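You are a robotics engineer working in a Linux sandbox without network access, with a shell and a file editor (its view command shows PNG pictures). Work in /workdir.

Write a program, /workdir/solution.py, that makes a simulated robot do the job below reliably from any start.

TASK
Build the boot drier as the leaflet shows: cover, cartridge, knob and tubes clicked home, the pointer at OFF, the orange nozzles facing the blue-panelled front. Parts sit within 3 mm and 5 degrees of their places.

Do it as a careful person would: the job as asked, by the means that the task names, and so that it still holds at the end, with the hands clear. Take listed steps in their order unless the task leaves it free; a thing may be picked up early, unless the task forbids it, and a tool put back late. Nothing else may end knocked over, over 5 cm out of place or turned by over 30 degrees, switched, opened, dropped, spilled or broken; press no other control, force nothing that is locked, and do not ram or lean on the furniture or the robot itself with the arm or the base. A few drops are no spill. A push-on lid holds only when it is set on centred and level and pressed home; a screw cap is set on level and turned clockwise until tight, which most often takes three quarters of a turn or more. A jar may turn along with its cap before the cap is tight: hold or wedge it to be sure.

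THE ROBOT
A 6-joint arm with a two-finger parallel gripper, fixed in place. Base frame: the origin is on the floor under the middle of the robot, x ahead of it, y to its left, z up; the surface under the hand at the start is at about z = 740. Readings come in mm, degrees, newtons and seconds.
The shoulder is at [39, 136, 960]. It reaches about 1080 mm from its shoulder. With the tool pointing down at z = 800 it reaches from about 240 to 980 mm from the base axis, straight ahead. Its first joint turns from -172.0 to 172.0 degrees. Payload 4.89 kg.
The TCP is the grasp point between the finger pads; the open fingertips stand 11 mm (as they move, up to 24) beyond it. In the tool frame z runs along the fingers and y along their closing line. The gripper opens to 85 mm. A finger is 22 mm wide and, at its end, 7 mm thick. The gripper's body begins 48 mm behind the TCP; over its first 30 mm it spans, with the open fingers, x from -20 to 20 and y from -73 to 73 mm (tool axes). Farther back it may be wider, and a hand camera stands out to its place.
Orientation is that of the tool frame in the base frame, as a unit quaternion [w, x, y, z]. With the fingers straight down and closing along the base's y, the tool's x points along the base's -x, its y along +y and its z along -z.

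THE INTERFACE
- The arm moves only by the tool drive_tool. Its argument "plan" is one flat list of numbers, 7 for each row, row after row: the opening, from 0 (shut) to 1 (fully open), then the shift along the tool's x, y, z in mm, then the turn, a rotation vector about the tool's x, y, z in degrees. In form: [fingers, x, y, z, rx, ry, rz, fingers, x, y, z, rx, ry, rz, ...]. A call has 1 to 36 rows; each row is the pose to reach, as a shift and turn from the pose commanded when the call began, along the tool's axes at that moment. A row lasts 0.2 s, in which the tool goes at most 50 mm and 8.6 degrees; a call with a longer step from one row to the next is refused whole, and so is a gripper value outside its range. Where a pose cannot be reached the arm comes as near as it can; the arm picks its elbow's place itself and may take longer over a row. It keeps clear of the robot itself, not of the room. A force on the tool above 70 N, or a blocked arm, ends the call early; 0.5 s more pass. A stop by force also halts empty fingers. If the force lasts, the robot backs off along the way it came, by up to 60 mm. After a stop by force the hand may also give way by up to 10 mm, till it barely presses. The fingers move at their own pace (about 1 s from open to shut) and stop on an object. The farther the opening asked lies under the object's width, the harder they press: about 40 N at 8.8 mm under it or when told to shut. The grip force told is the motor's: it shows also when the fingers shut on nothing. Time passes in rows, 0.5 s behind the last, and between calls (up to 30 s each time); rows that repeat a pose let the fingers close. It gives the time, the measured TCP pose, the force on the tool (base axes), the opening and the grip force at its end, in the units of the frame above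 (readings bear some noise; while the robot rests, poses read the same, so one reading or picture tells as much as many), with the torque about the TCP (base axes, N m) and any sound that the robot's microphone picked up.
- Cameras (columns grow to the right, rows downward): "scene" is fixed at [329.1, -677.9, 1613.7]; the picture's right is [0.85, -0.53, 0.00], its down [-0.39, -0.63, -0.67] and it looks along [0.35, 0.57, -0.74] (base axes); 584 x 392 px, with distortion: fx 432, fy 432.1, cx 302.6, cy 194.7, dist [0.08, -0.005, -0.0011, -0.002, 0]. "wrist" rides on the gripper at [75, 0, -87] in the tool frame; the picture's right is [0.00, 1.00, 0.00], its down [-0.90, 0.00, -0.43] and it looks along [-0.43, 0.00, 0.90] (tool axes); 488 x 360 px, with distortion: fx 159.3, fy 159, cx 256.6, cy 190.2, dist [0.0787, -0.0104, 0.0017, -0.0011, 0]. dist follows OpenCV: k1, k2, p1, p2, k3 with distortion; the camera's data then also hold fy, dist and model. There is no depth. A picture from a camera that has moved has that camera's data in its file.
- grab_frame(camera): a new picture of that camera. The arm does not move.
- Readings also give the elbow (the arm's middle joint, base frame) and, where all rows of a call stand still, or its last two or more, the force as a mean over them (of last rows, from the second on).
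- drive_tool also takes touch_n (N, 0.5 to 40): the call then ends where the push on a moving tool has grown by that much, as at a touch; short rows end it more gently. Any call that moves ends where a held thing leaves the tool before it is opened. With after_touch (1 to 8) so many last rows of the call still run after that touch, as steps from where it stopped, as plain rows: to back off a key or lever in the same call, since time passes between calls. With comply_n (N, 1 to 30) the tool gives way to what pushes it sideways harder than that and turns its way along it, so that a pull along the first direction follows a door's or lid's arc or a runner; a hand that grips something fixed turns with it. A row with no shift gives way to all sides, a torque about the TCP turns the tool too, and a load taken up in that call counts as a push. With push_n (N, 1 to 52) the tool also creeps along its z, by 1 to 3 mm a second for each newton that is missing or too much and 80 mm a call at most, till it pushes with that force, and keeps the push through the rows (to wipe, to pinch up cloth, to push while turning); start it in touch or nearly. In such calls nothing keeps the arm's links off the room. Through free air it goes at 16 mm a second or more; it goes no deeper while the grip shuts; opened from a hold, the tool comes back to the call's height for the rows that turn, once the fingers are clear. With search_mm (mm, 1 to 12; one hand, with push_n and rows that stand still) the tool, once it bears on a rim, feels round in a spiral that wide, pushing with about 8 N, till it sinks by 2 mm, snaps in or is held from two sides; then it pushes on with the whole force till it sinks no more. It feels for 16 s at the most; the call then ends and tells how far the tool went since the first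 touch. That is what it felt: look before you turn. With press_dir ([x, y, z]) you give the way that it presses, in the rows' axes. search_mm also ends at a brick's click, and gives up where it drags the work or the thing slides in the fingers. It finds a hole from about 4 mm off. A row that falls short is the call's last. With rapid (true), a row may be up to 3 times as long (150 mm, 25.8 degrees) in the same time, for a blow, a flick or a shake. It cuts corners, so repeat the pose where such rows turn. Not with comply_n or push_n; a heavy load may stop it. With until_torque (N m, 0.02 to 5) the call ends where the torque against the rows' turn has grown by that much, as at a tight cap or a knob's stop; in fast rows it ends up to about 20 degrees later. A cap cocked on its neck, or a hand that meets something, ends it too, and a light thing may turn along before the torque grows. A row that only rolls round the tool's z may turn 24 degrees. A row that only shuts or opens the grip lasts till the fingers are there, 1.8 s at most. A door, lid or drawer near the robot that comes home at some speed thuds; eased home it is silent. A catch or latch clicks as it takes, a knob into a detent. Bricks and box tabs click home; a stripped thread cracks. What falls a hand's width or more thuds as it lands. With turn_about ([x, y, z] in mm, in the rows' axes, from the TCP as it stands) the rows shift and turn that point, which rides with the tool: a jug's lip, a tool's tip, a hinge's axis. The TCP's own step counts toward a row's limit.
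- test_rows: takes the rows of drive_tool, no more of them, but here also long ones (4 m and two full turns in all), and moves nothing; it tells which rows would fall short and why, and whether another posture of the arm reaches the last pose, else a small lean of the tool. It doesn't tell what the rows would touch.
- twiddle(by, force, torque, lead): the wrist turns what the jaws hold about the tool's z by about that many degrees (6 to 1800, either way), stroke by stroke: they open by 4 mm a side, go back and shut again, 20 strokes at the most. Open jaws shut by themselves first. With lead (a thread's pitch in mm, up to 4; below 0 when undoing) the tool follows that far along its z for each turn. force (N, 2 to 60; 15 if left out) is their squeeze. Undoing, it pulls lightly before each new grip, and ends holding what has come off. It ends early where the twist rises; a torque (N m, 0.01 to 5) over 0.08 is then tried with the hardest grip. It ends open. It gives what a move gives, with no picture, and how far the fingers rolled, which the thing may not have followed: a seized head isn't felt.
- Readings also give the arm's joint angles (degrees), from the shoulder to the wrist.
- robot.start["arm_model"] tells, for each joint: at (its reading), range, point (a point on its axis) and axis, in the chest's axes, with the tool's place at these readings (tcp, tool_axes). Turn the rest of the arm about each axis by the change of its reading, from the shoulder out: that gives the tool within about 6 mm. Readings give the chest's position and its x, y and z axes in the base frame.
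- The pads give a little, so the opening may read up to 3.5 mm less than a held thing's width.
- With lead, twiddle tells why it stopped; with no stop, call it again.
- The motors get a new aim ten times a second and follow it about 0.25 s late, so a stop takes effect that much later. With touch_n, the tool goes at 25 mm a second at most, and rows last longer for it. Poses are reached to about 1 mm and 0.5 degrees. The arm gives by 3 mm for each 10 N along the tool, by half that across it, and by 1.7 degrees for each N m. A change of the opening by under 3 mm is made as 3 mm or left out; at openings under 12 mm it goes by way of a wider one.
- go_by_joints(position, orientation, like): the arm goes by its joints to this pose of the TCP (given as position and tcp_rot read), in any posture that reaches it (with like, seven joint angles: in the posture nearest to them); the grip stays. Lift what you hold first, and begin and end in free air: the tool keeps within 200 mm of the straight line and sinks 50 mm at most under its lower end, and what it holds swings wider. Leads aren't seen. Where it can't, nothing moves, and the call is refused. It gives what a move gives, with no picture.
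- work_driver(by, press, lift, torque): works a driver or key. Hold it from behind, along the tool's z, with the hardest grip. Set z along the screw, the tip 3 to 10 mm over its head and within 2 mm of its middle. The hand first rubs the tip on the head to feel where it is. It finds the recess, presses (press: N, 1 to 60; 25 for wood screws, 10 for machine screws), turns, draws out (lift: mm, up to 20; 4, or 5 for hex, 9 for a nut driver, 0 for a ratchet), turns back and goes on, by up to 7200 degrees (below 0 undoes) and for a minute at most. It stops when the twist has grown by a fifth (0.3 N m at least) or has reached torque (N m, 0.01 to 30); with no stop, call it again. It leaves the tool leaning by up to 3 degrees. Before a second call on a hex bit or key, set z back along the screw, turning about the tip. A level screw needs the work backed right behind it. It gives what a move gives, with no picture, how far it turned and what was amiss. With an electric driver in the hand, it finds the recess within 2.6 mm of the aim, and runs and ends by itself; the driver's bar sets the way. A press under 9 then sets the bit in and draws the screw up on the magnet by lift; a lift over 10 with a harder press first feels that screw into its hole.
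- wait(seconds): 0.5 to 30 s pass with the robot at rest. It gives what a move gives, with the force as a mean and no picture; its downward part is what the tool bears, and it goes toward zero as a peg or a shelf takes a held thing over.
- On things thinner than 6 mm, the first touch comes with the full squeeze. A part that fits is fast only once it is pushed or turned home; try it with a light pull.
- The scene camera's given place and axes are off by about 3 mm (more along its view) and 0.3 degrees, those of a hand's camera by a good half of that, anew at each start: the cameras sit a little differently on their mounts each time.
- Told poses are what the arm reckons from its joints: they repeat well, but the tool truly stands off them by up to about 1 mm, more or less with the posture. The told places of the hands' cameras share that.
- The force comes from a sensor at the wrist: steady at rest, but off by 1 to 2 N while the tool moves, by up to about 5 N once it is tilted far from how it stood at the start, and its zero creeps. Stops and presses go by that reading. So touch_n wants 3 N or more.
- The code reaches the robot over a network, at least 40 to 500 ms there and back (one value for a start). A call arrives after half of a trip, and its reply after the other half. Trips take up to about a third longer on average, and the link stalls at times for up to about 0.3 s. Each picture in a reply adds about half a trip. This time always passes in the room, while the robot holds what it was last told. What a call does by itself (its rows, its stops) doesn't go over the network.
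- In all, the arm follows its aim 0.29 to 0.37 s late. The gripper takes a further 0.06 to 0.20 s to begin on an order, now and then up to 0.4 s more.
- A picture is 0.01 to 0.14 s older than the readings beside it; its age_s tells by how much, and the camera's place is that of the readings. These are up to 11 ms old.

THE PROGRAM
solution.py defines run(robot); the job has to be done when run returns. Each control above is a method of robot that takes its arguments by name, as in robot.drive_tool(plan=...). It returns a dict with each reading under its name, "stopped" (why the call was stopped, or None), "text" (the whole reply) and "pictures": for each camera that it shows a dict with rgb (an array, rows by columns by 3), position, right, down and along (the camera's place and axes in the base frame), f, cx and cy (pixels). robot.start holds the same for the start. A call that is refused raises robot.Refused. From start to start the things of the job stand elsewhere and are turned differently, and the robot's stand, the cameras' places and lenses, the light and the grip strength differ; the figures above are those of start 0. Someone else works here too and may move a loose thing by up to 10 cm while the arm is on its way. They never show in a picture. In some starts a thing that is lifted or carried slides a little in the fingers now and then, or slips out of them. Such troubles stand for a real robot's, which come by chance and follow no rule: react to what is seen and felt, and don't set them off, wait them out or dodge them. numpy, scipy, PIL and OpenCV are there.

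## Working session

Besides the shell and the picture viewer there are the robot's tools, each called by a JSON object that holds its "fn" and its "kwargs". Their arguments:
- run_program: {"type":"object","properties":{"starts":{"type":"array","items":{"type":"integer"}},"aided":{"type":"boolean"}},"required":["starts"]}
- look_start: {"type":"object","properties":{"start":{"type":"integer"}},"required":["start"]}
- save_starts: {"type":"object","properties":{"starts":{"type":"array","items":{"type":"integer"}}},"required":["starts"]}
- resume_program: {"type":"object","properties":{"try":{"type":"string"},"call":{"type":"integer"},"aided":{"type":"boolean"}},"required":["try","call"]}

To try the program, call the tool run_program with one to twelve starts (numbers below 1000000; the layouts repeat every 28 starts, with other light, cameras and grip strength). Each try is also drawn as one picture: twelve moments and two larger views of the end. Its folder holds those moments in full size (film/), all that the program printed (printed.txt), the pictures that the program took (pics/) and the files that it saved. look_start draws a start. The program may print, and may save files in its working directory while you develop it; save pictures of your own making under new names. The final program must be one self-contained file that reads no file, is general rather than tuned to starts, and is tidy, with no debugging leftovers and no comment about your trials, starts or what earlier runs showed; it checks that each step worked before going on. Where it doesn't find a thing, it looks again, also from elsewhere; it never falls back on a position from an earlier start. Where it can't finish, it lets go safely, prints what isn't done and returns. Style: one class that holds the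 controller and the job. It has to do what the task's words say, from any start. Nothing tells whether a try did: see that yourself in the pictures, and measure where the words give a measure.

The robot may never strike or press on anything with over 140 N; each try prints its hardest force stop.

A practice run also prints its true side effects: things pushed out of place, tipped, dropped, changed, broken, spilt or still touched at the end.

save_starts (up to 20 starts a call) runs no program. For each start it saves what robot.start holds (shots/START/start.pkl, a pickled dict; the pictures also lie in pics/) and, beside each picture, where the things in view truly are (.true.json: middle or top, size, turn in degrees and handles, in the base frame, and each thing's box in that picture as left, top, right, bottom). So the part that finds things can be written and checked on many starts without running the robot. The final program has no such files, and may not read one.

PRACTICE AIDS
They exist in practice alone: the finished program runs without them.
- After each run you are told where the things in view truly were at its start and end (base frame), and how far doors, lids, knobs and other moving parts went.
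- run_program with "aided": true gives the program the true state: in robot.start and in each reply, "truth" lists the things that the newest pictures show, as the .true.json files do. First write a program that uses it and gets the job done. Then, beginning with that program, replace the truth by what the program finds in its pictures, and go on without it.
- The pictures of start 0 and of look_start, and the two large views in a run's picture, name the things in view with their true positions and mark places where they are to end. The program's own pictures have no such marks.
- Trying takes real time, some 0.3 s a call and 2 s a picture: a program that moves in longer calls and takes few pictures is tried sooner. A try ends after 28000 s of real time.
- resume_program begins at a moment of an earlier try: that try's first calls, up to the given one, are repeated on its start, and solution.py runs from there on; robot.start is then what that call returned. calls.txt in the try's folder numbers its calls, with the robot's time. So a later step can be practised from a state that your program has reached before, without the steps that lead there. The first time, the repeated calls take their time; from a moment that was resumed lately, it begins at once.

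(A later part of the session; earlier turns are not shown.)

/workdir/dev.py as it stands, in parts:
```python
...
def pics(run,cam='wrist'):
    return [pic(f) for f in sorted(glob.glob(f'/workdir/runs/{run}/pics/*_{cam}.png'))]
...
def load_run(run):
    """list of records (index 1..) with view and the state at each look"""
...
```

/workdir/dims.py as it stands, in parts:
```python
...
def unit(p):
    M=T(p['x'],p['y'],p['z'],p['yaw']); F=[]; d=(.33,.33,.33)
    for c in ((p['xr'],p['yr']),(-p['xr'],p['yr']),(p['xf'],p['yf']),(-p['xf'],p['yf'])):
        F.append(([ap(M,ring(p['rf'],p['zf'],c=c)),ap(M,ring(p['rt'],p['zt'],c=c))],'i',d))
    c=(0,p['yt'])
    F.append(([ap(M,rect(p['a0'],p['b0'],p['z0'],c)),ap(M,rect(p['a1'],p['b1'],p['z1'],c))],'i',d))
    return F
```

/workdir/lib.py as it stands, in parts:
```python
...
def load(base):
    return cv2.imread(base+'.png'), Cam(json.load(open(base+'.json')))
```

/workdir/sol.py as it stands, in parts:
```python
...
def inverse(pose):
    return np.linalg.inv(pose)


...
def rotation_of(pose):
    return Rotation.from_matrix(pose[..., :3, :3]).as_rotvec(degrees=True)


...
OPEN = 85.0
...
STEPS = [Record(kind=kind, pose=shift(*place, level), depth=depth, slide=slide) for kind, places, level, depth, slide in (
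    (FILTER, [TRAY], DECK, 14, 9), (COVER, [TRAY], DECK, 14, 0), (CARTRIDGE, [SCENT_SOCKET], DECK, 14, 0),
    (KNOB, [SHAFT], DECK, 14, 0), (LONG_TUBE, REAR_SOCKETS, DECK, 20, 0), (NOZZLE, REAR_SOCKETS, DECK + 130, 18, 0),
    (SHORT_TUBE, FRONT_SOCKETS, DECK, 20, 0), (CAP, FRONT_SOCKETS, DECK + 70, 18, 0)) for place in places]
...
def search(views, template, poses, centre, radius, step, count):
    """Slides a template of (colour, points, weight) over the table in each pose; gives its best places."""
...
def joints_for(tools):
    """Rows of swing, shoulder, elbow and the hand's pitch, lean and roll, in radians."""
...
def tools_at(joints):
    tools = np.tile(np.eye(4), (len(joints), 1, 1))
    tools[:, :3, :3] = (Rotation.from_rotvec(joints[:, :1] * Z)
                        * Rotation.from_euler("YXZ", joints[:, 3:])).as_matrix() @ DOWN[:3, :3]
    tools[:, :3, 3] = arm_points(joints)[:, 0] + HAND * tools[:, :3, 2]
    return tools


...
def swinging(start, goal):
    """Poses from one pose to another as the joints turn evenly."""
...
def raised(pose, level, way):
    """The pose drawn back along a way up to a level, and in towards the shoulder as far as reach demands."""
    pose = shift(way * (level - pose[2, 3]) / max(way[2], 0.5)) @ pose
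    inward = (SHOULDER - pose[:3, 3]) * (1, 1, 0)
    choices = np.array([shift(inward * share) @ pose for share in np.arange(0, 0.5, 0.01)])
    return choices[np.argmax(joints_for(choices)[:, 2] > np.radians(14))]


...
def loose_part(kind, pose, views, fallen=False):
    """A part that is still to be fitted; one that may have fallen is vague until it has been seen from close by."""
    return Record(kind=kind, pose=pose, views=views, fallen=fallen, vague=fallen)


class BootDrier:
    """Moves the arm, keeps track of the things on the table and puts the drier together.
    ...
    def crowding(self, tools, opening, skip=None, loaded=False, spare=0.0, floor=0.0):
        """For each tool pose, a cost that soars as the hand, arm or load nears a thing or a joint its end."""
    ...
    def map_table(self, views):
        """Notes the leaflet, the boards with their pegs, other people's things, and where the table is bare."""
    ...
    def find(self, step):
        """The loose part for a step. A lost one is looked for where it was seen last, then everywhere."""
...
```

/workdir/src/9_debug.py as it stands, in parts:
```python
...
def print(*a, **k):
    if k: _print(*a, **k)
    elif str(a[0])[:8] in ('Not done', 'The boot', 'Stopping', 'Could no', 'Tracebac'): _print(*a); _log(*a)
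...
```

```bash
cd /workdir && cat > t45.py <<'EOF'
import pickle,sys,numpy as np
from sol import *
L=pickle.load(open(f'runs/{sys.argv[1]}/pics.pkl','rb')); last={}
for i,d in enumerate(L,1):
    if i<int(sys.argv[2]): continue
    for t in d['truth'] or []:
        if any(k in t['name'] for k in sys.argv[3:]):
            key=t['name']; seen=last.setdefault(key,[])
            v=np.r_[t['centre'],t['yaw']*.3,t['tilt']]
            if not any(np.abs(v-s).max()<1.5 for s in seen):
                seen.append(v); print(i,round(d['time']),key,t['centre'],t['yaw'],t['tilt'],'tool',d['tool'][:3,3].round(0),np.degrees(joints_for(d['tool'])[0]).round(0))
EOF
python3 t45.py 022_start36 66 cap unit nozzle; grep -n "stopped" runs/022_start36/log.txt | tail -5
```

```text
66 794 blower unit [436.0, -209.0, 783.0] -4.0 0 tool [ 318. -255.  956.] [-79. -15. 131.  10.  17. 122.]
66 794 orange boot nozzle [334.0, -167.0, 976.0] -4.0 0 tool [ 318. -255.  956.] [-79. -15. 131.  10.  17. 122.]
66 794 orange boot nozzle [544.0, -182.0, 976.0] -3.0 0 tool [ 318. -255.  956.] [-79. -15. 131.  10.  17. 122.]
66 794 yellow glove cap [423.0, -741.0, 21.0] 32.0 90 tool [ 318. -255.  956.] [-79. -15. 131.  10.  17. 122.]
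66 794 yellow glove cap [322.0, -252.0, 943.0] 112.0 0 tool [ 318. -255.  956.] [-79. -15. 131.  10.  17. 122.]
67 805 yellow glove cap [321.0, -251.0, 904.0] 112.0 0 tool [ 298. -270.  982.] [-83. -16. 127.  12.  17. 126.]
125 1126 blower unit [436.0, -204.0, 783.0] -6.0 0 tool [ 277. -221.  880.] [-70. -21. 151.  -8.  -1.  -7.]
125 1126 orange boot nozzle [341.0, -158.0, 976.0] 13.0 0 tool [ 277. -221.  880.] [-70. -21. 151.  -8.  -1.  -7.]
125 1126 yellow glove cap [319.0, -243.0, 904.0] 54.0 0 tool [ 277. -221.  880.] [-70. -21. 151.  -8.  -1.  -7.]
126 1136 orange boot nozzle [346.0, -157.0, 976.0] 28.0 0 tool [ 110. -314. 1087.] [-112.  -32.  122.   -2.    7.   69.]
126 1136 yellow glove cap [316.0, -253.0, 914.0] 42.0 22 tool [ 110. -314. 1087.] [-112.  -32.  122.   -2.    7.   69.]
43: 263.0 c107    stopped stopped in row 6: it sank and bears again, or is held from two sides; the commanded pose i
108: 539.8 c226    stopped stopped in row 6: it sank and bears again, or is held from two sides; the commanded pose i
115: 560.2 c238    stopped stopped in row 2: the held thing left the tool; the commanded pose is now the measured one
131: 634.0 c268    stopped stopped in row 2: the held thing left the tool; the commanded pose is now the measured one
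141: 676.8 c285    stopped the held thing left the tool
```

```bash
cd /workdir && ls runs | tail -3; head -c 2500 runs/023*/printed.txt; tail -30 runs/023*/solution.py
```

```text
022_start38
022_start40
023_start40
[-115, 2, 95, 21, 32, 107] 3 every row is in reach
[-116, 2, 95, 23, 40, 123] 4 would fall short: row 4 (row 4: the arm would meet the robot's body; short by 7.0 mm and 6.0 degrees; no clear posture reaches the last pose from here; it does with the tool turned by [-7.0, 11.0, -7.0] degrees about the base axes)
[-116, 31, 122, 23, 40, 123] 4 would fall short: row 3, 4 (row 3: the arm would meet the robot's body; short by 51.0 mm and 10.0 degrees; no clear posture reaches the last pose from here; it does with the tool turned by [8.0, 10.0, 8.0] degrees about the base axes)
None | time: 5.1
position: [135.1, -503.9, 1121.0]
tcp_rot: [0.354, 0.032, 0.934, 0.02]
wrist_force: [-1.3, 0.8, -0.1]
wrist_torque: [-0.1, -0.07, -0.05]
width: 85.1
gripper_force: 0.0
joint angles: [-114.6, 1.9, 0.0, 94.9, 75.7, 53.4, -117.8]
elbow: [60.1, -15.9, 1384.9]
out of reach, approached as far as the arm can: row 10 (row 10: the arm would meet the robot's body; short by 8.0 mm and 5.0 degrees)
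joints allow a turn about the tool's z of: [0.0, -50.0]
chest position: [-0.1, -0.1, 960.1]
chest ax ['stopped', 'text', 'time', 'position', 'tcp_rot', 'wrist_force', 'wrist_torque', 'width', 'gripper_force', 'joint angles', 'elbow', 'out of reach, approached as far as the arm can', "joints allow a turn about the tool's z of", 'chest position', 'chest axes', 'truth', 'pictures']
['at', 'range', 'point', 'axis', 'slides', 'tcp', 'tool_axes']
            self.work_through()
        except setbacks as trouble:
            print(f"Stopping: {trouble}")
        try:
            self.retire()
        except setbacks as trouble:
            print(f"Could not clear the hand: {trouble}")
        left = [step.kind.name for step in self.todo]
        print(f"Not done: {', '.join(left)}" if left else "The boot drier is built.")


def run(robot):
    BootDrier(robot).run()


def run(robot):
    b = BootDrier(robot)
    def test(J):
        T = tools_at(np.radians([J]))[0]
        r = inverse(b.tool) @ swinging(b.tool, T)[::-3][::-1]
        t = robot.test_rows(plan=np.c_[np.ones(len(r)), r[:, :3, 3], rotation_of(r)].ravel().tolist())
        print(J, len(r), t['text'][:330].replace('\n', ' '))
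    b.follow(swinging(b.tool, tools_at(np.radians([[-100, 0, 95, 0, 0, 60]]))[0]))
    for J in ([-115, 2, 95, 21, 32, 107], [-116, 2, 95, 23, 40, 123], [-116, 31, 122, 23, 40, 123]):
        test(J)
    G = tools_at(np.radians([[-116, 2, 95, 23, 40, 123]]))[0]
    r = inverse(b.tool) @ swinging(b.tool, G)
    o = robot.drive_tool(plan=np.c_[np.ones(len(r)), r[:, :3, 3], rotation_of(r)].ravel().tolist())
    print(o['stopped'], '|', o['text'][:500], list(o))
    print([(j['range']) for j in robot.start['arm_model']['joints']] if 'joints' in robot.start['arm_model'] else list(robot.start['arm_model']))
```

```bash
cd /workdir && cp sol.py solution.py && cat >> solution.py <<'EOF'


def run(robot):
    import re, json
    b = BootDrier(robot)
    out = []
    leans = list(range(15, 68, 4))
    for base in ((2, 95, 0), (2, 95, 45), (2, 95, -60), (20, 135, 0), (20, 135, 45), (20, 135, -60), (-15, 150, 20), (40, 40, 0)):
        for roll in range(-165, 166, 30):
            for sign in (1, -1):
                J0 = np.array([0, *base[:2], base[2], 0, roll], float)
                path = list(swinging(b.tool, tools_at(np.radians([J0]))[0])[::-4][::-1])
                n = len(path)
                path += list(tools_at(np.radians([[0, *base, sign * l, roll] for l in leans])))
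                r = inverse(b.tool) @ np.array(path)
                try:
                    t = robot.test_rows(plan=np.c_[np.ones(len(r)), r[:, :3, 3], rotation_of(r)].ravel().tolist())['text']
                except robot.Refused as e:
                    t = 'REFUSED ' + str(e)
                out.append((base, roll, sign, n, t[:260]))
    json.dump(out, open('probe.json', 'w'))
EOF
echo ok
```

```text
ok
```

{"fn": "run_program", "kwargs": {"starts": [40], "aided": true}}

```text
start 40: the program ran to its end; ended at 17 s after 192 calls; force stops 0; side effects: none; picture: runs/024_start40/film.png
truly, at the start (base frame, mm): blower unit middle [470.0, -477.0, 783.0], turned -127.0 degrees; orange boot nozzle middle [775.0, -337.0, 788.0], turned -132.0 degrees; orange boot nozzle middle [349.0, -758.0, 788.0], turned -135.0 degrees; yellow glove cap middle [421.0, -203.0, 767.0], turned 148.0 degrees; yellow glove cap middle [326.0, -857.0, 767.0], turned 36.0 degrees; air filter middle [160.0, -725.0, 751.0], turned -113.0 degrees; long tube middle [843.0, -398.0, 822.0], turned -132.0 degrees; long tube middle [414.0, -823.0, 822.0], turned -135.0 degrees; short tube middle [794.0, -453.0, 792.0], turned -132.0 degrees; short tube middle [467.0, -771.0, 792.0], turned -135.0 degrees; blue filter cover middle [642.0, -291.0, 762.0], turned -90.0 degrees; green scent cartridge middle [339.0, -654.0, 763.0], turned -128.0 degrees; timer knob middle [307.0, -612.0, 758.0], turned -135.0 degrees; handle board middle [127.0, -806.0, 813.0], turned -45.0 degrees; long green panel middle [99.0, -834.0, 769.0], turned -45.0 degrees; long green panel middle [71.0, -863.0, 769.0], turned -45.0 degrees
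truly, at the end (base frame, mm): blower unit middle [470.0, -477.0, 783.0], turned -127.0 degrees; orange boot nozzle middle [775.0, -337.0, 788.0], turned -132.0 degrees; orange boot nozzle middle [349.0, -758.0, 788.0], turned -135.0 degrees; yellow glove cap middle [421.0, -203.0, 767.0], turned 148.0 degrees; yellow glove cap middle [326.0, -857.0, 767.0], turned 36.0 degrees; air filter middle [160.0, -725.0, 751.0], turned -113.0 degrees; long tube middle [843.0, -398.0, 822.0], turned -132.0 degrees; long tube middle [414.0, -823.0, 822.0], turned -135.0 degrees; short tube middle [794.0, -453.0, 792.0], turned -132.0 degrees; short tube middle [467.0, -771.0, 792.0], turned -135.0 degrees; blue filter cover middle [642.0, -291.0, 762.0], turned -90.0 degrees; green scent cartridge middle [339.0, -654.0, 763.0], turned -128.0 degrees; timer knob middle [307.0, -612.0, 758.0], turned -135.0 degrees; handle board middle [127.0, -806.0, 813.0], turned -45.0 degrees; long green panel middle [99.0, -834.0, 769.0], turned -45.0 degrees; long green panel middle [71.0, -863.0, 769.0], turned -45.0 degrees
```

```bash
cd /workdir && python3 - <<'EOF'
import json,re
D=json.load(open('runs/024_start40/probe.json')); leans=list(range(15,68,4))
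from collections import defaultdict
T=defaultdict(list); why=set()
for base,roll,sign,n,t in D:
    m=re.search(r'short: row ([\d, ]+)',t)
    if 'every row' in t: v='  .'
    elif m:
        rows=[int(x) for x in m[1].replace(',',' ').split()]; k=rows[0]-n-1
        v=f'{leans[k]:3d}' if k>=0 else '  X'; why.add(re.search(r'\(row \d+: (.*?);',t)[1])
    else: v='  ?'; why.add(t[:100])
    T[tuple(base),sign].append(v)
print(' '*22,*[f'{r:4d}' for r in range(-165,166,30)])
for k,v in T.items(): print(f'{str(k):22s}',*[' '+x for x in v])
print(why)
EOF
```

```text
                       -165 -135 -105  -75  -45  -15   15   45   75  105  135  165
((2, 95, 0), 1)           .    .    .    .    .    .    .    .    .    .    .    .
((2, 95, 0), -1)          .    .    .   59   59    .    .    .    .   59   59    .
((2, 95, 45), 1)         39    .    .    .    .    .    .    .    .    .    .    .
((2, 95, 45), -1)         .    .    .   63   63    .    .    .    .   63   63   39
((2, 95, -60), 1)         .    .    .    .    .    .    .    .    .    .    .   27
((2, 95, -60), -1)       27    .    .   59   59    .    .    .    .   59   59    .
((20, 135, 0), 1)         .    .    .    .    .    .    .    .    .    .    .    .
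((20, 135, 0), -1)        .    .    .   59   59    .    .    .    .   59   59    .
((20, 135, 45), 1)       39    .    .    .    .    .    .    .    .    .    .    .
((20, 135, 45), -1)       .    .    .   59   59    .    .    .    .   59   59   39
((20, 135, -60), 1)       .    .    .    .    .    .    .    .    .    .    .   27
((20, 135, -60), -1)     27    .    .   63   63    .    .    .    .   63   63    .
((-15, 150, 20), 1)       .    .    .    .    .    .    .    .    .    .    .    .
((-15, 150, 20), -1)      .    .    .   59   59    .    .    .    .   59   59    .
((40, 40, 0), 1)          .    .    .    .    .    .    .    .    .    .    .    .
((40, 40, 0), -1)         .    .    .   63   59    .    .    .    .   63   59    .
{'joint 3 at its end (1 is at the shoulder)', "the arm would meet the robot's body", 'joint 6 at its end (1 is at the shoulder)'}
```

```bash
cd /workdir && cp sol.py solution.py && cat >> solution.py <<'EOF'


def run(robot):
    import re, json
    b = BootDrier(robot)
    for base in ((2, 95, 0, 0, 0), (2, 95, 23, 40, 123), (2, 95, 23, 40, 0), (2, 95, 0, 40, 123), (2, 95, 23, 30, 123), (2, 95, 23, -40, -123), (31, 122, 23, 40, 123), (40, 60, 23, 40, 123), (40, 60, 0, 0, 0), (0, 145, 0, 0, 0), (-20, 130, 0, 0, 0)):
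        for sign in (1, -1):
            swings = list(range(0, 165, 8))
            path = list(swinging(b.tool, tools_at(np.radians([[0, *base]]))[0])[::-4][::-1])
            n = len(path)
            path += list(tools_at(np.radians([[sign * s, *base] for s in swings])))
            r = inverse(b.tool) @ np.array(path)
            try:
                t = robot.test_rows(plan=np.c_[np.ones(len(r)), r[:, :3, 3], rotation_of(r)].ravel().tolist())['text']
            except robot.Refused as e:
                t = 'REFUSED ' + str(e)
            m = re.search(r'short: row ([\d, ]+)', t)
            print(base, sign, [swings[int(x) - n - 1] if int(x) > n else 'X' for x in m[1].replace(',', ' ').split()] if m else '', t[t.find('('):][:60] if m else t[:60])
EOF
echo ok
```

```text
ok
```

{"fn": "run_program", "kwargs": {"starts": [40], "aided": true}}

```text
start 40: the program ran to its end; ended at 2 s after 22 calls; force stops 0; side effects: none; picture: runs/025_start40/film.png
truly, at the start (base frame, mm): blower unit middle [470.0, -477.0, 783.0], turned -127.0 degrees; orange boot nozzle middle [775.0, -337.0, 788.0], turned -132.0 degrees; orange boot nozzle middle [349.0, -758.0, 788.0], turned -135.0 degrees; yellow glove cap middle [421.0, -203.0, 767.0], turned 148.0 degrees; yellow glove cap middle [326.0, -857.0, 767.0], turned 36.0 degrees; air filter middle [160.0, -725.0, 751.0], turned -113.0 degrees; long tube middle [843.0, -398.0, 822.0], turned -132.0 degrees; long tube middle [414.0, -823.0, 822.0], turned -135.0 degrees; short tube middle [794.0, -453.0, 792.0], turned -132.0 degrees; short tube middle [467.0, -771.0, 792.0], turned -135.0 degrees; blue filter cover middle [642.0, -291.0, 762.0], turned -90.0 degrees; green scent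 cartridge middle [339.0, -654.0, 763.0], turned -128.0 degrees; timer knob middle [307.0, -612.0, 758.0], turned -135.0 degrees; handle board middle [127.0, -806.0, 813.0], turned -45.0 degrees; long green panel middle [99.0, -834.0, 769.0], turned -45.0 degrees; long green panel middle [71.0, -863.0, 769.0], turned -45.0 degrees
truly, at the end (base frame, mm): blower unit middle [470.0, -477.0, 783.0], turned -127.0 degrees; orange boot nozzle middle [775.0, -337.0, 788.0], turned -132.0 degrees; orange boot nozzle middle [349.0, -758.0, 788.0], turned -135.0 degrees; yellow glove cap middle [421.0, -203.0, 767.0], turned 148.0 degrees; yellow glove cap middle [326.0, -857.0, 767.0], turned 36.0 degrees; air filter middle [160.0, -725.0, 751.0], turned -113.0 degrees; long tube middle [843.0, -398.0, 822.0], turned -132.0 degrees; long tube middle [414.0, -823.0, 822.0], turned -135.0 degrees; short tube middle [794.0, -453.0, 792.0], turned -132.0 degrees; short tube middle [467.0, -771.0, 792.0], turned -135.0 degrees; blue filter cover middle [642.0, -291.0, 762.0], turned -90.0 degrees; green scent cartridge middle [339.0, -654.0, 763.0], turned -128.0 degrees; timer knob middle [307.0, -612.0, 758.0], turned -135.0 degrees; handle board middle [127.0, -806.0, 813.0], turned -45.0 degrees; long green panel middle [99.0, -834.0, 769.0], turned -45.0 degrees; long green panel middle [71.0, -863.0, 769.0], turned -45.0 degrees
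123) 1 [72, 80, 88, 96, 104, 112, 120, 128, 136, 144, 152, 160] (row 19: joint 6 at its end (1 is at the shoulder); short by
(2, 95, 23, 40, 123) -1 [120, 128, 136, 144, 152, 160] (row 25: the arm would meet the robot's body; short by 49.0 
(2, 95, 23, 40, 0) 1 [120, 128, 136, 144, 152, 160] (row 25: the arm would meet the robot's body; short by 6.0 m
(2, 95, 23, 40, 0) -1 [120, 128, 136, 144, 152, 160] (row 25: the arm would meet the robot's body; short by 49.0 
(2, 95, 0, 40, 123) 1 [64, 72, 80, 88, 96, 104, 112, 120, 128, 136, 144, 152, 160] (row 18: joint 6 at its end (1 is at the shoulder); short by
(2, 95, 0, 40, 123) -1 [120, 128, 136, 144, 152, 160] (row 25: the arm would meet the robot's body; short by 54.0 
(2, 95, 23, 30, 123) 1 [64, 72, 80, 88, 96, 104, 112, 120, 128, 136, 144, 152, 160] (row 18: joint 6 at its end (1 is at the shoulder); short by
(2, 95, 23, 30, 123) -1 [120, 128, 136, 144, 152, 160] (row 25: the arm would meet the robot's body; short by 47.0 
(2, 95, 23, -40, -123) 1 [120, 128, 136, 144, 152, 160] (row 23: the arm would meet the robot's body; short by 5.0 m
(2, 95, 23, -40, -123) -1 [72, 80, 88, 96, 104, 112, 120, 128, 136, 144, 152, 160] (row 17: joint 6 at its end (1 is at the shoulder); short by
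(31, 122, 23, 40, 123) 1 [72, 80, 88, 96, 104, 112, 120, 128, 136, 144, 152, 160] (row 19: joint 6 at its end (1 is at the shoulder); short by
(31, 122, 23, 40, 123) -1 [112, 120, 128, 136, 144, 152, 160] (row 24: the arm would meet the robot's body; short by 9.0 m
(40, 60, 23, 40, 123) 1 [72, 80, 88, 96, 104, 112, 120, 128, 136, 144, 152, 160] (row 19: joint 6 at its end (1 is at the shoulder); short by
(40, 60, 23, 40, 123) -1 [120, 128, 136, 144, 152, 160] (row 25: the arm would meet the robot's body; short by 60.0 
(40, 60, 0, 0, 0) 1 [128, 136, 144, 152, 160] (row 26: the arm would meet the robot's body; short by 48.0 
(40, 60, 0, 0, 0) -1 [120, 128, 136, 144, 152, 160] (row 25: the arm would meet the robot's body; short by 61.0 
(0, 145, 0, 0, 0) 1 [120, 128, 136, 144, 152, 160] (row 24: the arm would meet the robot's body; short by 35.0 
(0, 145, 0, 0, 0) -1 [112, 120, 128, 136, 144, 152, 160] (row 23: the arm would meet the robot's body; short by 35.0 
(-20, 130, 0, 0, 0) 1 [40, 48, 56, 64, 72, 80, 88, 96, 104, 112, 120, 128, 136, 144, 152, 160] (row 14: the arm would meet the robot's body; short by 17.0 
(-20, 130, 0, 0, 0) -1 [112, 120, 128, 136, 144, 152, 160] (row 23: the arm would meet the robot's body; short by 26.0
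```

```bash
cd /workdir && cp sol.py solution.py && cat >> solution.py <<'EOF'


def run(robot):
    import re, json
    b = BootDrier(robot)
    out = []
    for sh in (-50, -40, -30, -20, -10, 0, 10, 20, 35, 50, 70):
      for el in (50, 90, 125, 150):
        if sh + el > 175 or sh + el < 40: continue
        for sign in (1, -1):
            base = (sh, el, 0, 0)
            swings = list(range(0, 140, 5))
            path = list(swinging(b.tool, tools_at(np.radians([[0, *base, 0]]))[0])[::-4][::-1])
            n = len(path)
            path += list(tools_at(np.radians([[sign * s, *base, 0] for s in swings])))
            r = inverse(b.tool) @ np.array(path)
            try:
                t = robot.test_rows(plan=np.c_[np.ones(len(r)), r[:, :3, 3], rotation_of(r)].ravel().tolist())['text']
            except robot.Refused as e:
                t = 'REFUSED ' + str(e)
            m = re.search(r'short: row ([\d, ]+)', t)
            out.append((sh, el, sign, [swings[int(x) - n - 1] if int(x) > n else -1 for x in m[1].replace(',', ' ').split()] if m else [], t[t.find('('):][:60] if m else t[:60]))
    json.dump(out, open('probe.json', 'w'))
EOF
echo ok
```

```text
ok
```

{"fn": "run_program", "kwargs": {"starts": [40,29], "aided": true}}

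```text
start 40: the program ran to its end; ended at 6 s after 72 calls; force stops 0; side effects: none; picture: runs/026_start40/film.png
truly, at the start (base frame, mm): blower unit middle [470.0, -477.0, 783.0], turned -127.0 degrees; orange boot nozzle middle [775.0, -337.0, 788.0], turned -132.0 degrees; orange boot nozzle middle [349.0, -758.0, 788.0], turned -135.0 degrees; yellow glove cap middle [421.0, -203.0, 767.0], turned 148.0 degrees; yellow glove cap middle [326.0, -857.0, 767.0], turned 36.0 degrees; air filter middle [160.0, -725.0, 751.0], turned -113.0 degrees; long tube middle [843.0, -398.0, 822.0], turned -132.0 degrees; long tube middle [414.0, -823.0, 822.0], turned -135.0 degrees; short tube middle [794.0, -453.0, 792.0], turned -132.0 degrees; short tube middle [467.0, -771.0, 792.0], turned -135.0 degrees; blue filter cover middle [642.0, -291.0, 762.0], turned -90.0 degrees; green scent cartridge middle [339.0, -654.0, 763.0], turned -128.0 degrees; timer knob middle [307.0, -612.0, 758.0], turned -135.0 degrees; handle board middle [127.0, -806.0, 813.0], turned -45.0 degrees; long green panel middle [99.0, -834.0, 769.0], turned -45.0 degrees; long green panel middle [71.0, -863.0, 769.0], turned -45.0 degrees
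truly, at the end (base frame, mm): blower unit middle [470.0, -477.0, 783.0], turned -127.0 degrees; orange boot nozzle middle [775.0, -337.0, 788.0], turned -132.0 degrees; orange boot nozzle middle [349.0, -758.0, 788.0], turned -135.0 degrees; yellow glove cap middle [421.0, -203.0, 767.0], turned 148.0 degrees; yellow glove cap middle [326.0, -857.0, 767.0], turned 36.0 degrees; air filter middle [160.0, -725.0, 751.0], turned -113.0 degrees; long tube middle [843.0, -398.0, 822.0], turned -132.0 degrees; long tube middle [414.0, -823.0, 822.0], turned -135.0 degrees; short tube middle [794.0, -453.0, 792.0], turned -132.0 degrees; short tube middle [467.0, -771.0, 792.0], turned -135.0 degrees; blue filter cover middle [642.0, -291.0, 762.0], turned -90.0 degrees; green scent cartridge middle [339.0, -654.0, 763.0], turned -128.0 degrees; timer knob middle [307.0, -612.0, 758.0], turned -135.0 degrees; handle board middle [127.0, -806.0, 813.0], turned -45.0 degrees; long green panel middle [99.0, -834.0, 769.0], turned -45.0 degrees; long green panel middle [71.0, -863.0, 769.0], turned -45.0 degrees

start 29: the program ran to its end; ended at 8 s after 72 calls; force stops 0; side effects: none; picture: runs/026_start29/film.png
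truly, at the start (base frame, mm): blower unit middle [516.0, -500.0, 783.0], turned -134.0 degrees; orange boot nozzle middle [741.0, -326.0, 788.0], turned -135.0 degrees; orange boot nozzle middle [349.0, -758.0, 788.0], turned -135.0 degrees; yellow glove cap middle [376.0, -364.0, 767.0], turned -41.0 degrees; yellow glove cap middle [196.0, -462.0, 767.0], turned 72.0 degrees; air filter middle [296.0, -812.0, 751.0], turned 111.0 degrees; long tube middle [806.0, -391.0, 822.0], turned -135.0 degrees; long tube middle [414.0, -823.0, 822.0], turned -135.0 degrees; short tube middle [753.0, -444.0, 792.0], turned -135.0 degrees; short tube middle [467.0, -771.0, 792.0], turned -135.0 degrees; blue filter cover middle [628.0, -265.0, 762.0], turned -135.0 degrees; green scent cartridge middle [354.0, -676.0, 763.0], turned 33.0 degrees; timer knob middle [307.0, -612.0, 758.0], turned -135.0 degrees
truly, at the end (base frame, mm): blower unit middle [516.0, -500.0, 783.0], turned -134.0 degrees; orange boot nozzle middle [741.0, -326.0, 788.0], turned -135.0 degrees; orange boot nozzle middle [349.0, -758.0, 788.0], turned -135.0 degrees; yellow glove cap middle [376.0, -364.0, 767.0], turned -41.0 degrees; yellow glove cap middle [196.0, -462.0, 767.0], turned 72.0 degrees; air filter middle [296.0, -812.0, 751.0], turned 111.0 degrees; long tube middle [806.0, -391.0, 822.0], turned -135.0 degrees; long tube middle [414.0, -823.0, 822.0], turned -135.0 degrees; short tube middle [753.0, -444.0, 792.0], turned -135.0 degrees; short tube middle [467.0, -771.0, 792.0], turned -135.0 degrees; blue filter cover middle [628.0, -265.0, 762.0], turned -135.0 degrees; green scent cartridge middle [354.0, -676.0, 763.0], turned 33.0 degrees; timer knob middle [307.0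, -612.0, 758.0], turned -135.0 degrees
```

```bash
cd /workdir && python3 - <<'EOF'
import json
from collections import defaultdict
def rng(v):
    if not v: return '-'
    out=[];a=p=v[0]
    for x in v[1:]+[999]:
        if x-p>5 or p==-1: out.append(f'{a}..{p}'); a=x
        p=x
    return ','.join(out)
A=json.load(open('runs/026_start40/probe.json'));B=json.load(open('runs/026_start29/probe.json'))
print('same',all(a[3]==b[3] for a,b in zip(A,B)))
for a,b in zip(A[::2],A[1::2]): print(a[0],a[1],'+',rng(a[3]),'  -',rng(b[3]), '' if all('body' in t or 'every' in t for t in (a[4],b[4])) else (a[4],b[4]))
EOF
```

```text
same False
-50 90 + -   - - ('REFUSED plan must be a list of 7 to 252 entries', 'REFUSED plan must be a list of 7 to 252 entries')
-50 125 + -   - - ('REFUSED plan must be a list of 7 to 252 entries', 'REFUSED plan must be a list of 7 to 252 entries')
-50 150 + -   - - ('REFUSED plan must be a list of 7 to 252 entries', 'REFUSED plan must be a list of 7 to 252 entries')
-40 90 + -   - - ('REFUSED plan must be a list of 7 to 252 entries', 'REFUSED plan must be a list of 7 to 252 entries')
-40 125 + 30..135   - - 
-40 150 + 30..135   - - 
-30 90 + 35..135   - 80..135 
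-30 125 + 35..135   - 115..135 
-30 150 + 35..135   - - 
-20 90 + 40..135   - 80..135 
-20 125 + 40..135   - 110..135 
-20 150 + 40..135   - 115..135 
-10 50 + 90..135   - 95..135 
-10 90 + 90..135   - 110..135 
-10 125 + 90..135   - 110..135 
-10 150 + 90..135   - 115..135 
0 50 + 115..135   - 85..135 
0 90 + 120..135   - 120..135 
0 125 + 115..135   - 115..135 
0 150 + 115..135   - 110..135 
10 50 + 125..135   - 105..135 
10 90 + 125..135   - 115..135 
10 125 + 125..135   - 115..135 
10 150 + 125..135   - 110..135 
20 50 + 130..135   - 110..135 
20 90 + 130..135   - 110..135 
20 125 + 130..135   - 110..135 
20 150 + 130..135   - 110..135 
35 50 + -   - - ('REFUSED plan must be a list of 7 to 252 entries', 'REFUSED plan must be a list of 7 to 252 entries')
35 90 + 125..135   - 115..135 
35 125 + 130..135   - 115..135 
50 50 + -   - - ('REFUSED plan must be a list of 7 to 252 entries', 'REFUSED plan must be a list of 7 to 252 entries')
50 90 + -   - - ('REFUSED plan must be a list of 7 to 252 entries', 'REFUSED plan must be a list of 7 to 252 entries')
50 125 + 125..135   - - 
70 50 + -   - - ('REFUSED plan must be a list of 7 to 252 entries', 'REFUSED plan must be a list of 7 to 252 entries')
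70 90 + -   - - ('REFUSED plan must be a list of 7 to 252 entries', 'REFUSED plan must be a list of 7 to 252 entries')
```

```bash
cd /workdir && python3 - <<'EOF'
import json
def rng(v):
    if not v: return '-'
    out=[];a=p=v[0]
    for x in v[1:]+[999]:
        if x-p>5 or p==-1: out.append(f'{a}..{p}'); a=x
        p=x
    return ','.join(out)
A=json.load(open('runs/026_start40/probe.json'));B=json.load(open('runs/026_start29/probe.json'))
for a,b in zip(A,B):
    if a[3]!=b[3] and 'REFUSED' not in a[4]+b[4]: print(a[:3],rng(a[3]),'|',rng(b[3]))
EOF
grep -ho "joints \[[^]]*\]" runs/01[468]*/log.txt runs/022*/log.txt | sed 's/joints //' | python3 -c "
import sys,numpy as np
J=np.array([eval(l) for l in sys.stdin]); print(len(J),J.min(0),J.max(0)); print(J[J[:,0]<-100]); print(J[(J[:,0]>20)&(J[:,1]<0)])"
```

```text
[-30, 150, -1] - | 135..135
[0, 125, 1] 115..135 | 120..135
[0, 150, 1] 115..135 | 120..135
[10, 125, -1] 115..135 | 120..135
581 [-120.   -9.   16.  -48.  -47. -167.] [ 64.  81. 150.  50.  50. 158.]
[[-116.   31.  122.   23.   40.  123.]
 [-113.   29.  123.   16.   35.  117.]
 [-120.   36.  118.   40.   50.  -43.]
 [-120.   36.  118.   40.   50.  -43.]
 [-116.   31.  122.   22.   40.  -58.]
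 [-118.   33.  120.   30.   45.  -51.]
 [-116.   31.  121.   23.   40.  123.]
 [-118.   33.  120.   30.   45.  -51.]
 [-115.   31.  121.   23.   40.  123.]
 [-110.   27.  123.   11.   28.  112.]
 [-116.   31.  121.   23.   40.  -57.]
 [-118.   33.  120.   30.   45.  -51.]
 [-116.   31.  122.   22.   40.  -58.]]
[]
```

```bash
cd /workdir
cat > t46.py <<'EOF'
from sol import *; from dev import *
import sys
def state(run,n):
    g=load_run(run); d=g(12)
    b=BootDrier(Record(start=pickle.load(open('shots/0/start.pkl','rb')))); b.unit=d.unit; b.table=d.unit[2,3]; b.loose=d.loose
    b.map_table([g(i).view for i in range(1,9)]); d=g(n)
    b.unit=d.unit; b.done=STEPS[:d.done]; b.todo=STEPS[d.done:]; b.loose=[loose_part(p.kind,p.pose,[],abs(p.pose[2,2])<.95) for p in d.loose]; b.tool=d.tool; b.white=d.white; b.mount=d.mount
    return b,g
if __name__=='__main__':
    b,g=state('022_start36',124)
    for i in (123,124,125): print(g(i).tool[:3,3])
    pose=g(125).tool
    ch=np.array([raised(pose,pose[2,3]+r,Z) for r in (0,25,50,100,150,200,250)])
    print(b.crowding(ch,OPEN,spare=20.).round(),b.crowding(ch,OPEN).round(),np.degrees(joints_for(ch)).round())
EOF
python3 t46.py
```

```text
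[ 114.2 -348.9 1075. ]
[ 203.  -311.5  902.5]
[ 277.1 -221.   879.7]
[500. 500. 500. 500. 500.   0.   0.] [ 28. 500. 500. 500.   3.   0.   0.] [[-70. -21. 151.  -8.  -1.  -7.]
 [-70. -25. 148.  -8.  -1.  -7.]
 [-70. -28. 145.  -8.  -1.  -7.]
 [-70. -32. 139.  -8.  -1.  -7.]
 [-70. -34. 133.  -8.  -1.  -7.]
 [-70. -35. 125.  -8.  -1.  -7.]
 [-70. -35. 118.  -8.  -1.  -7.]]
```

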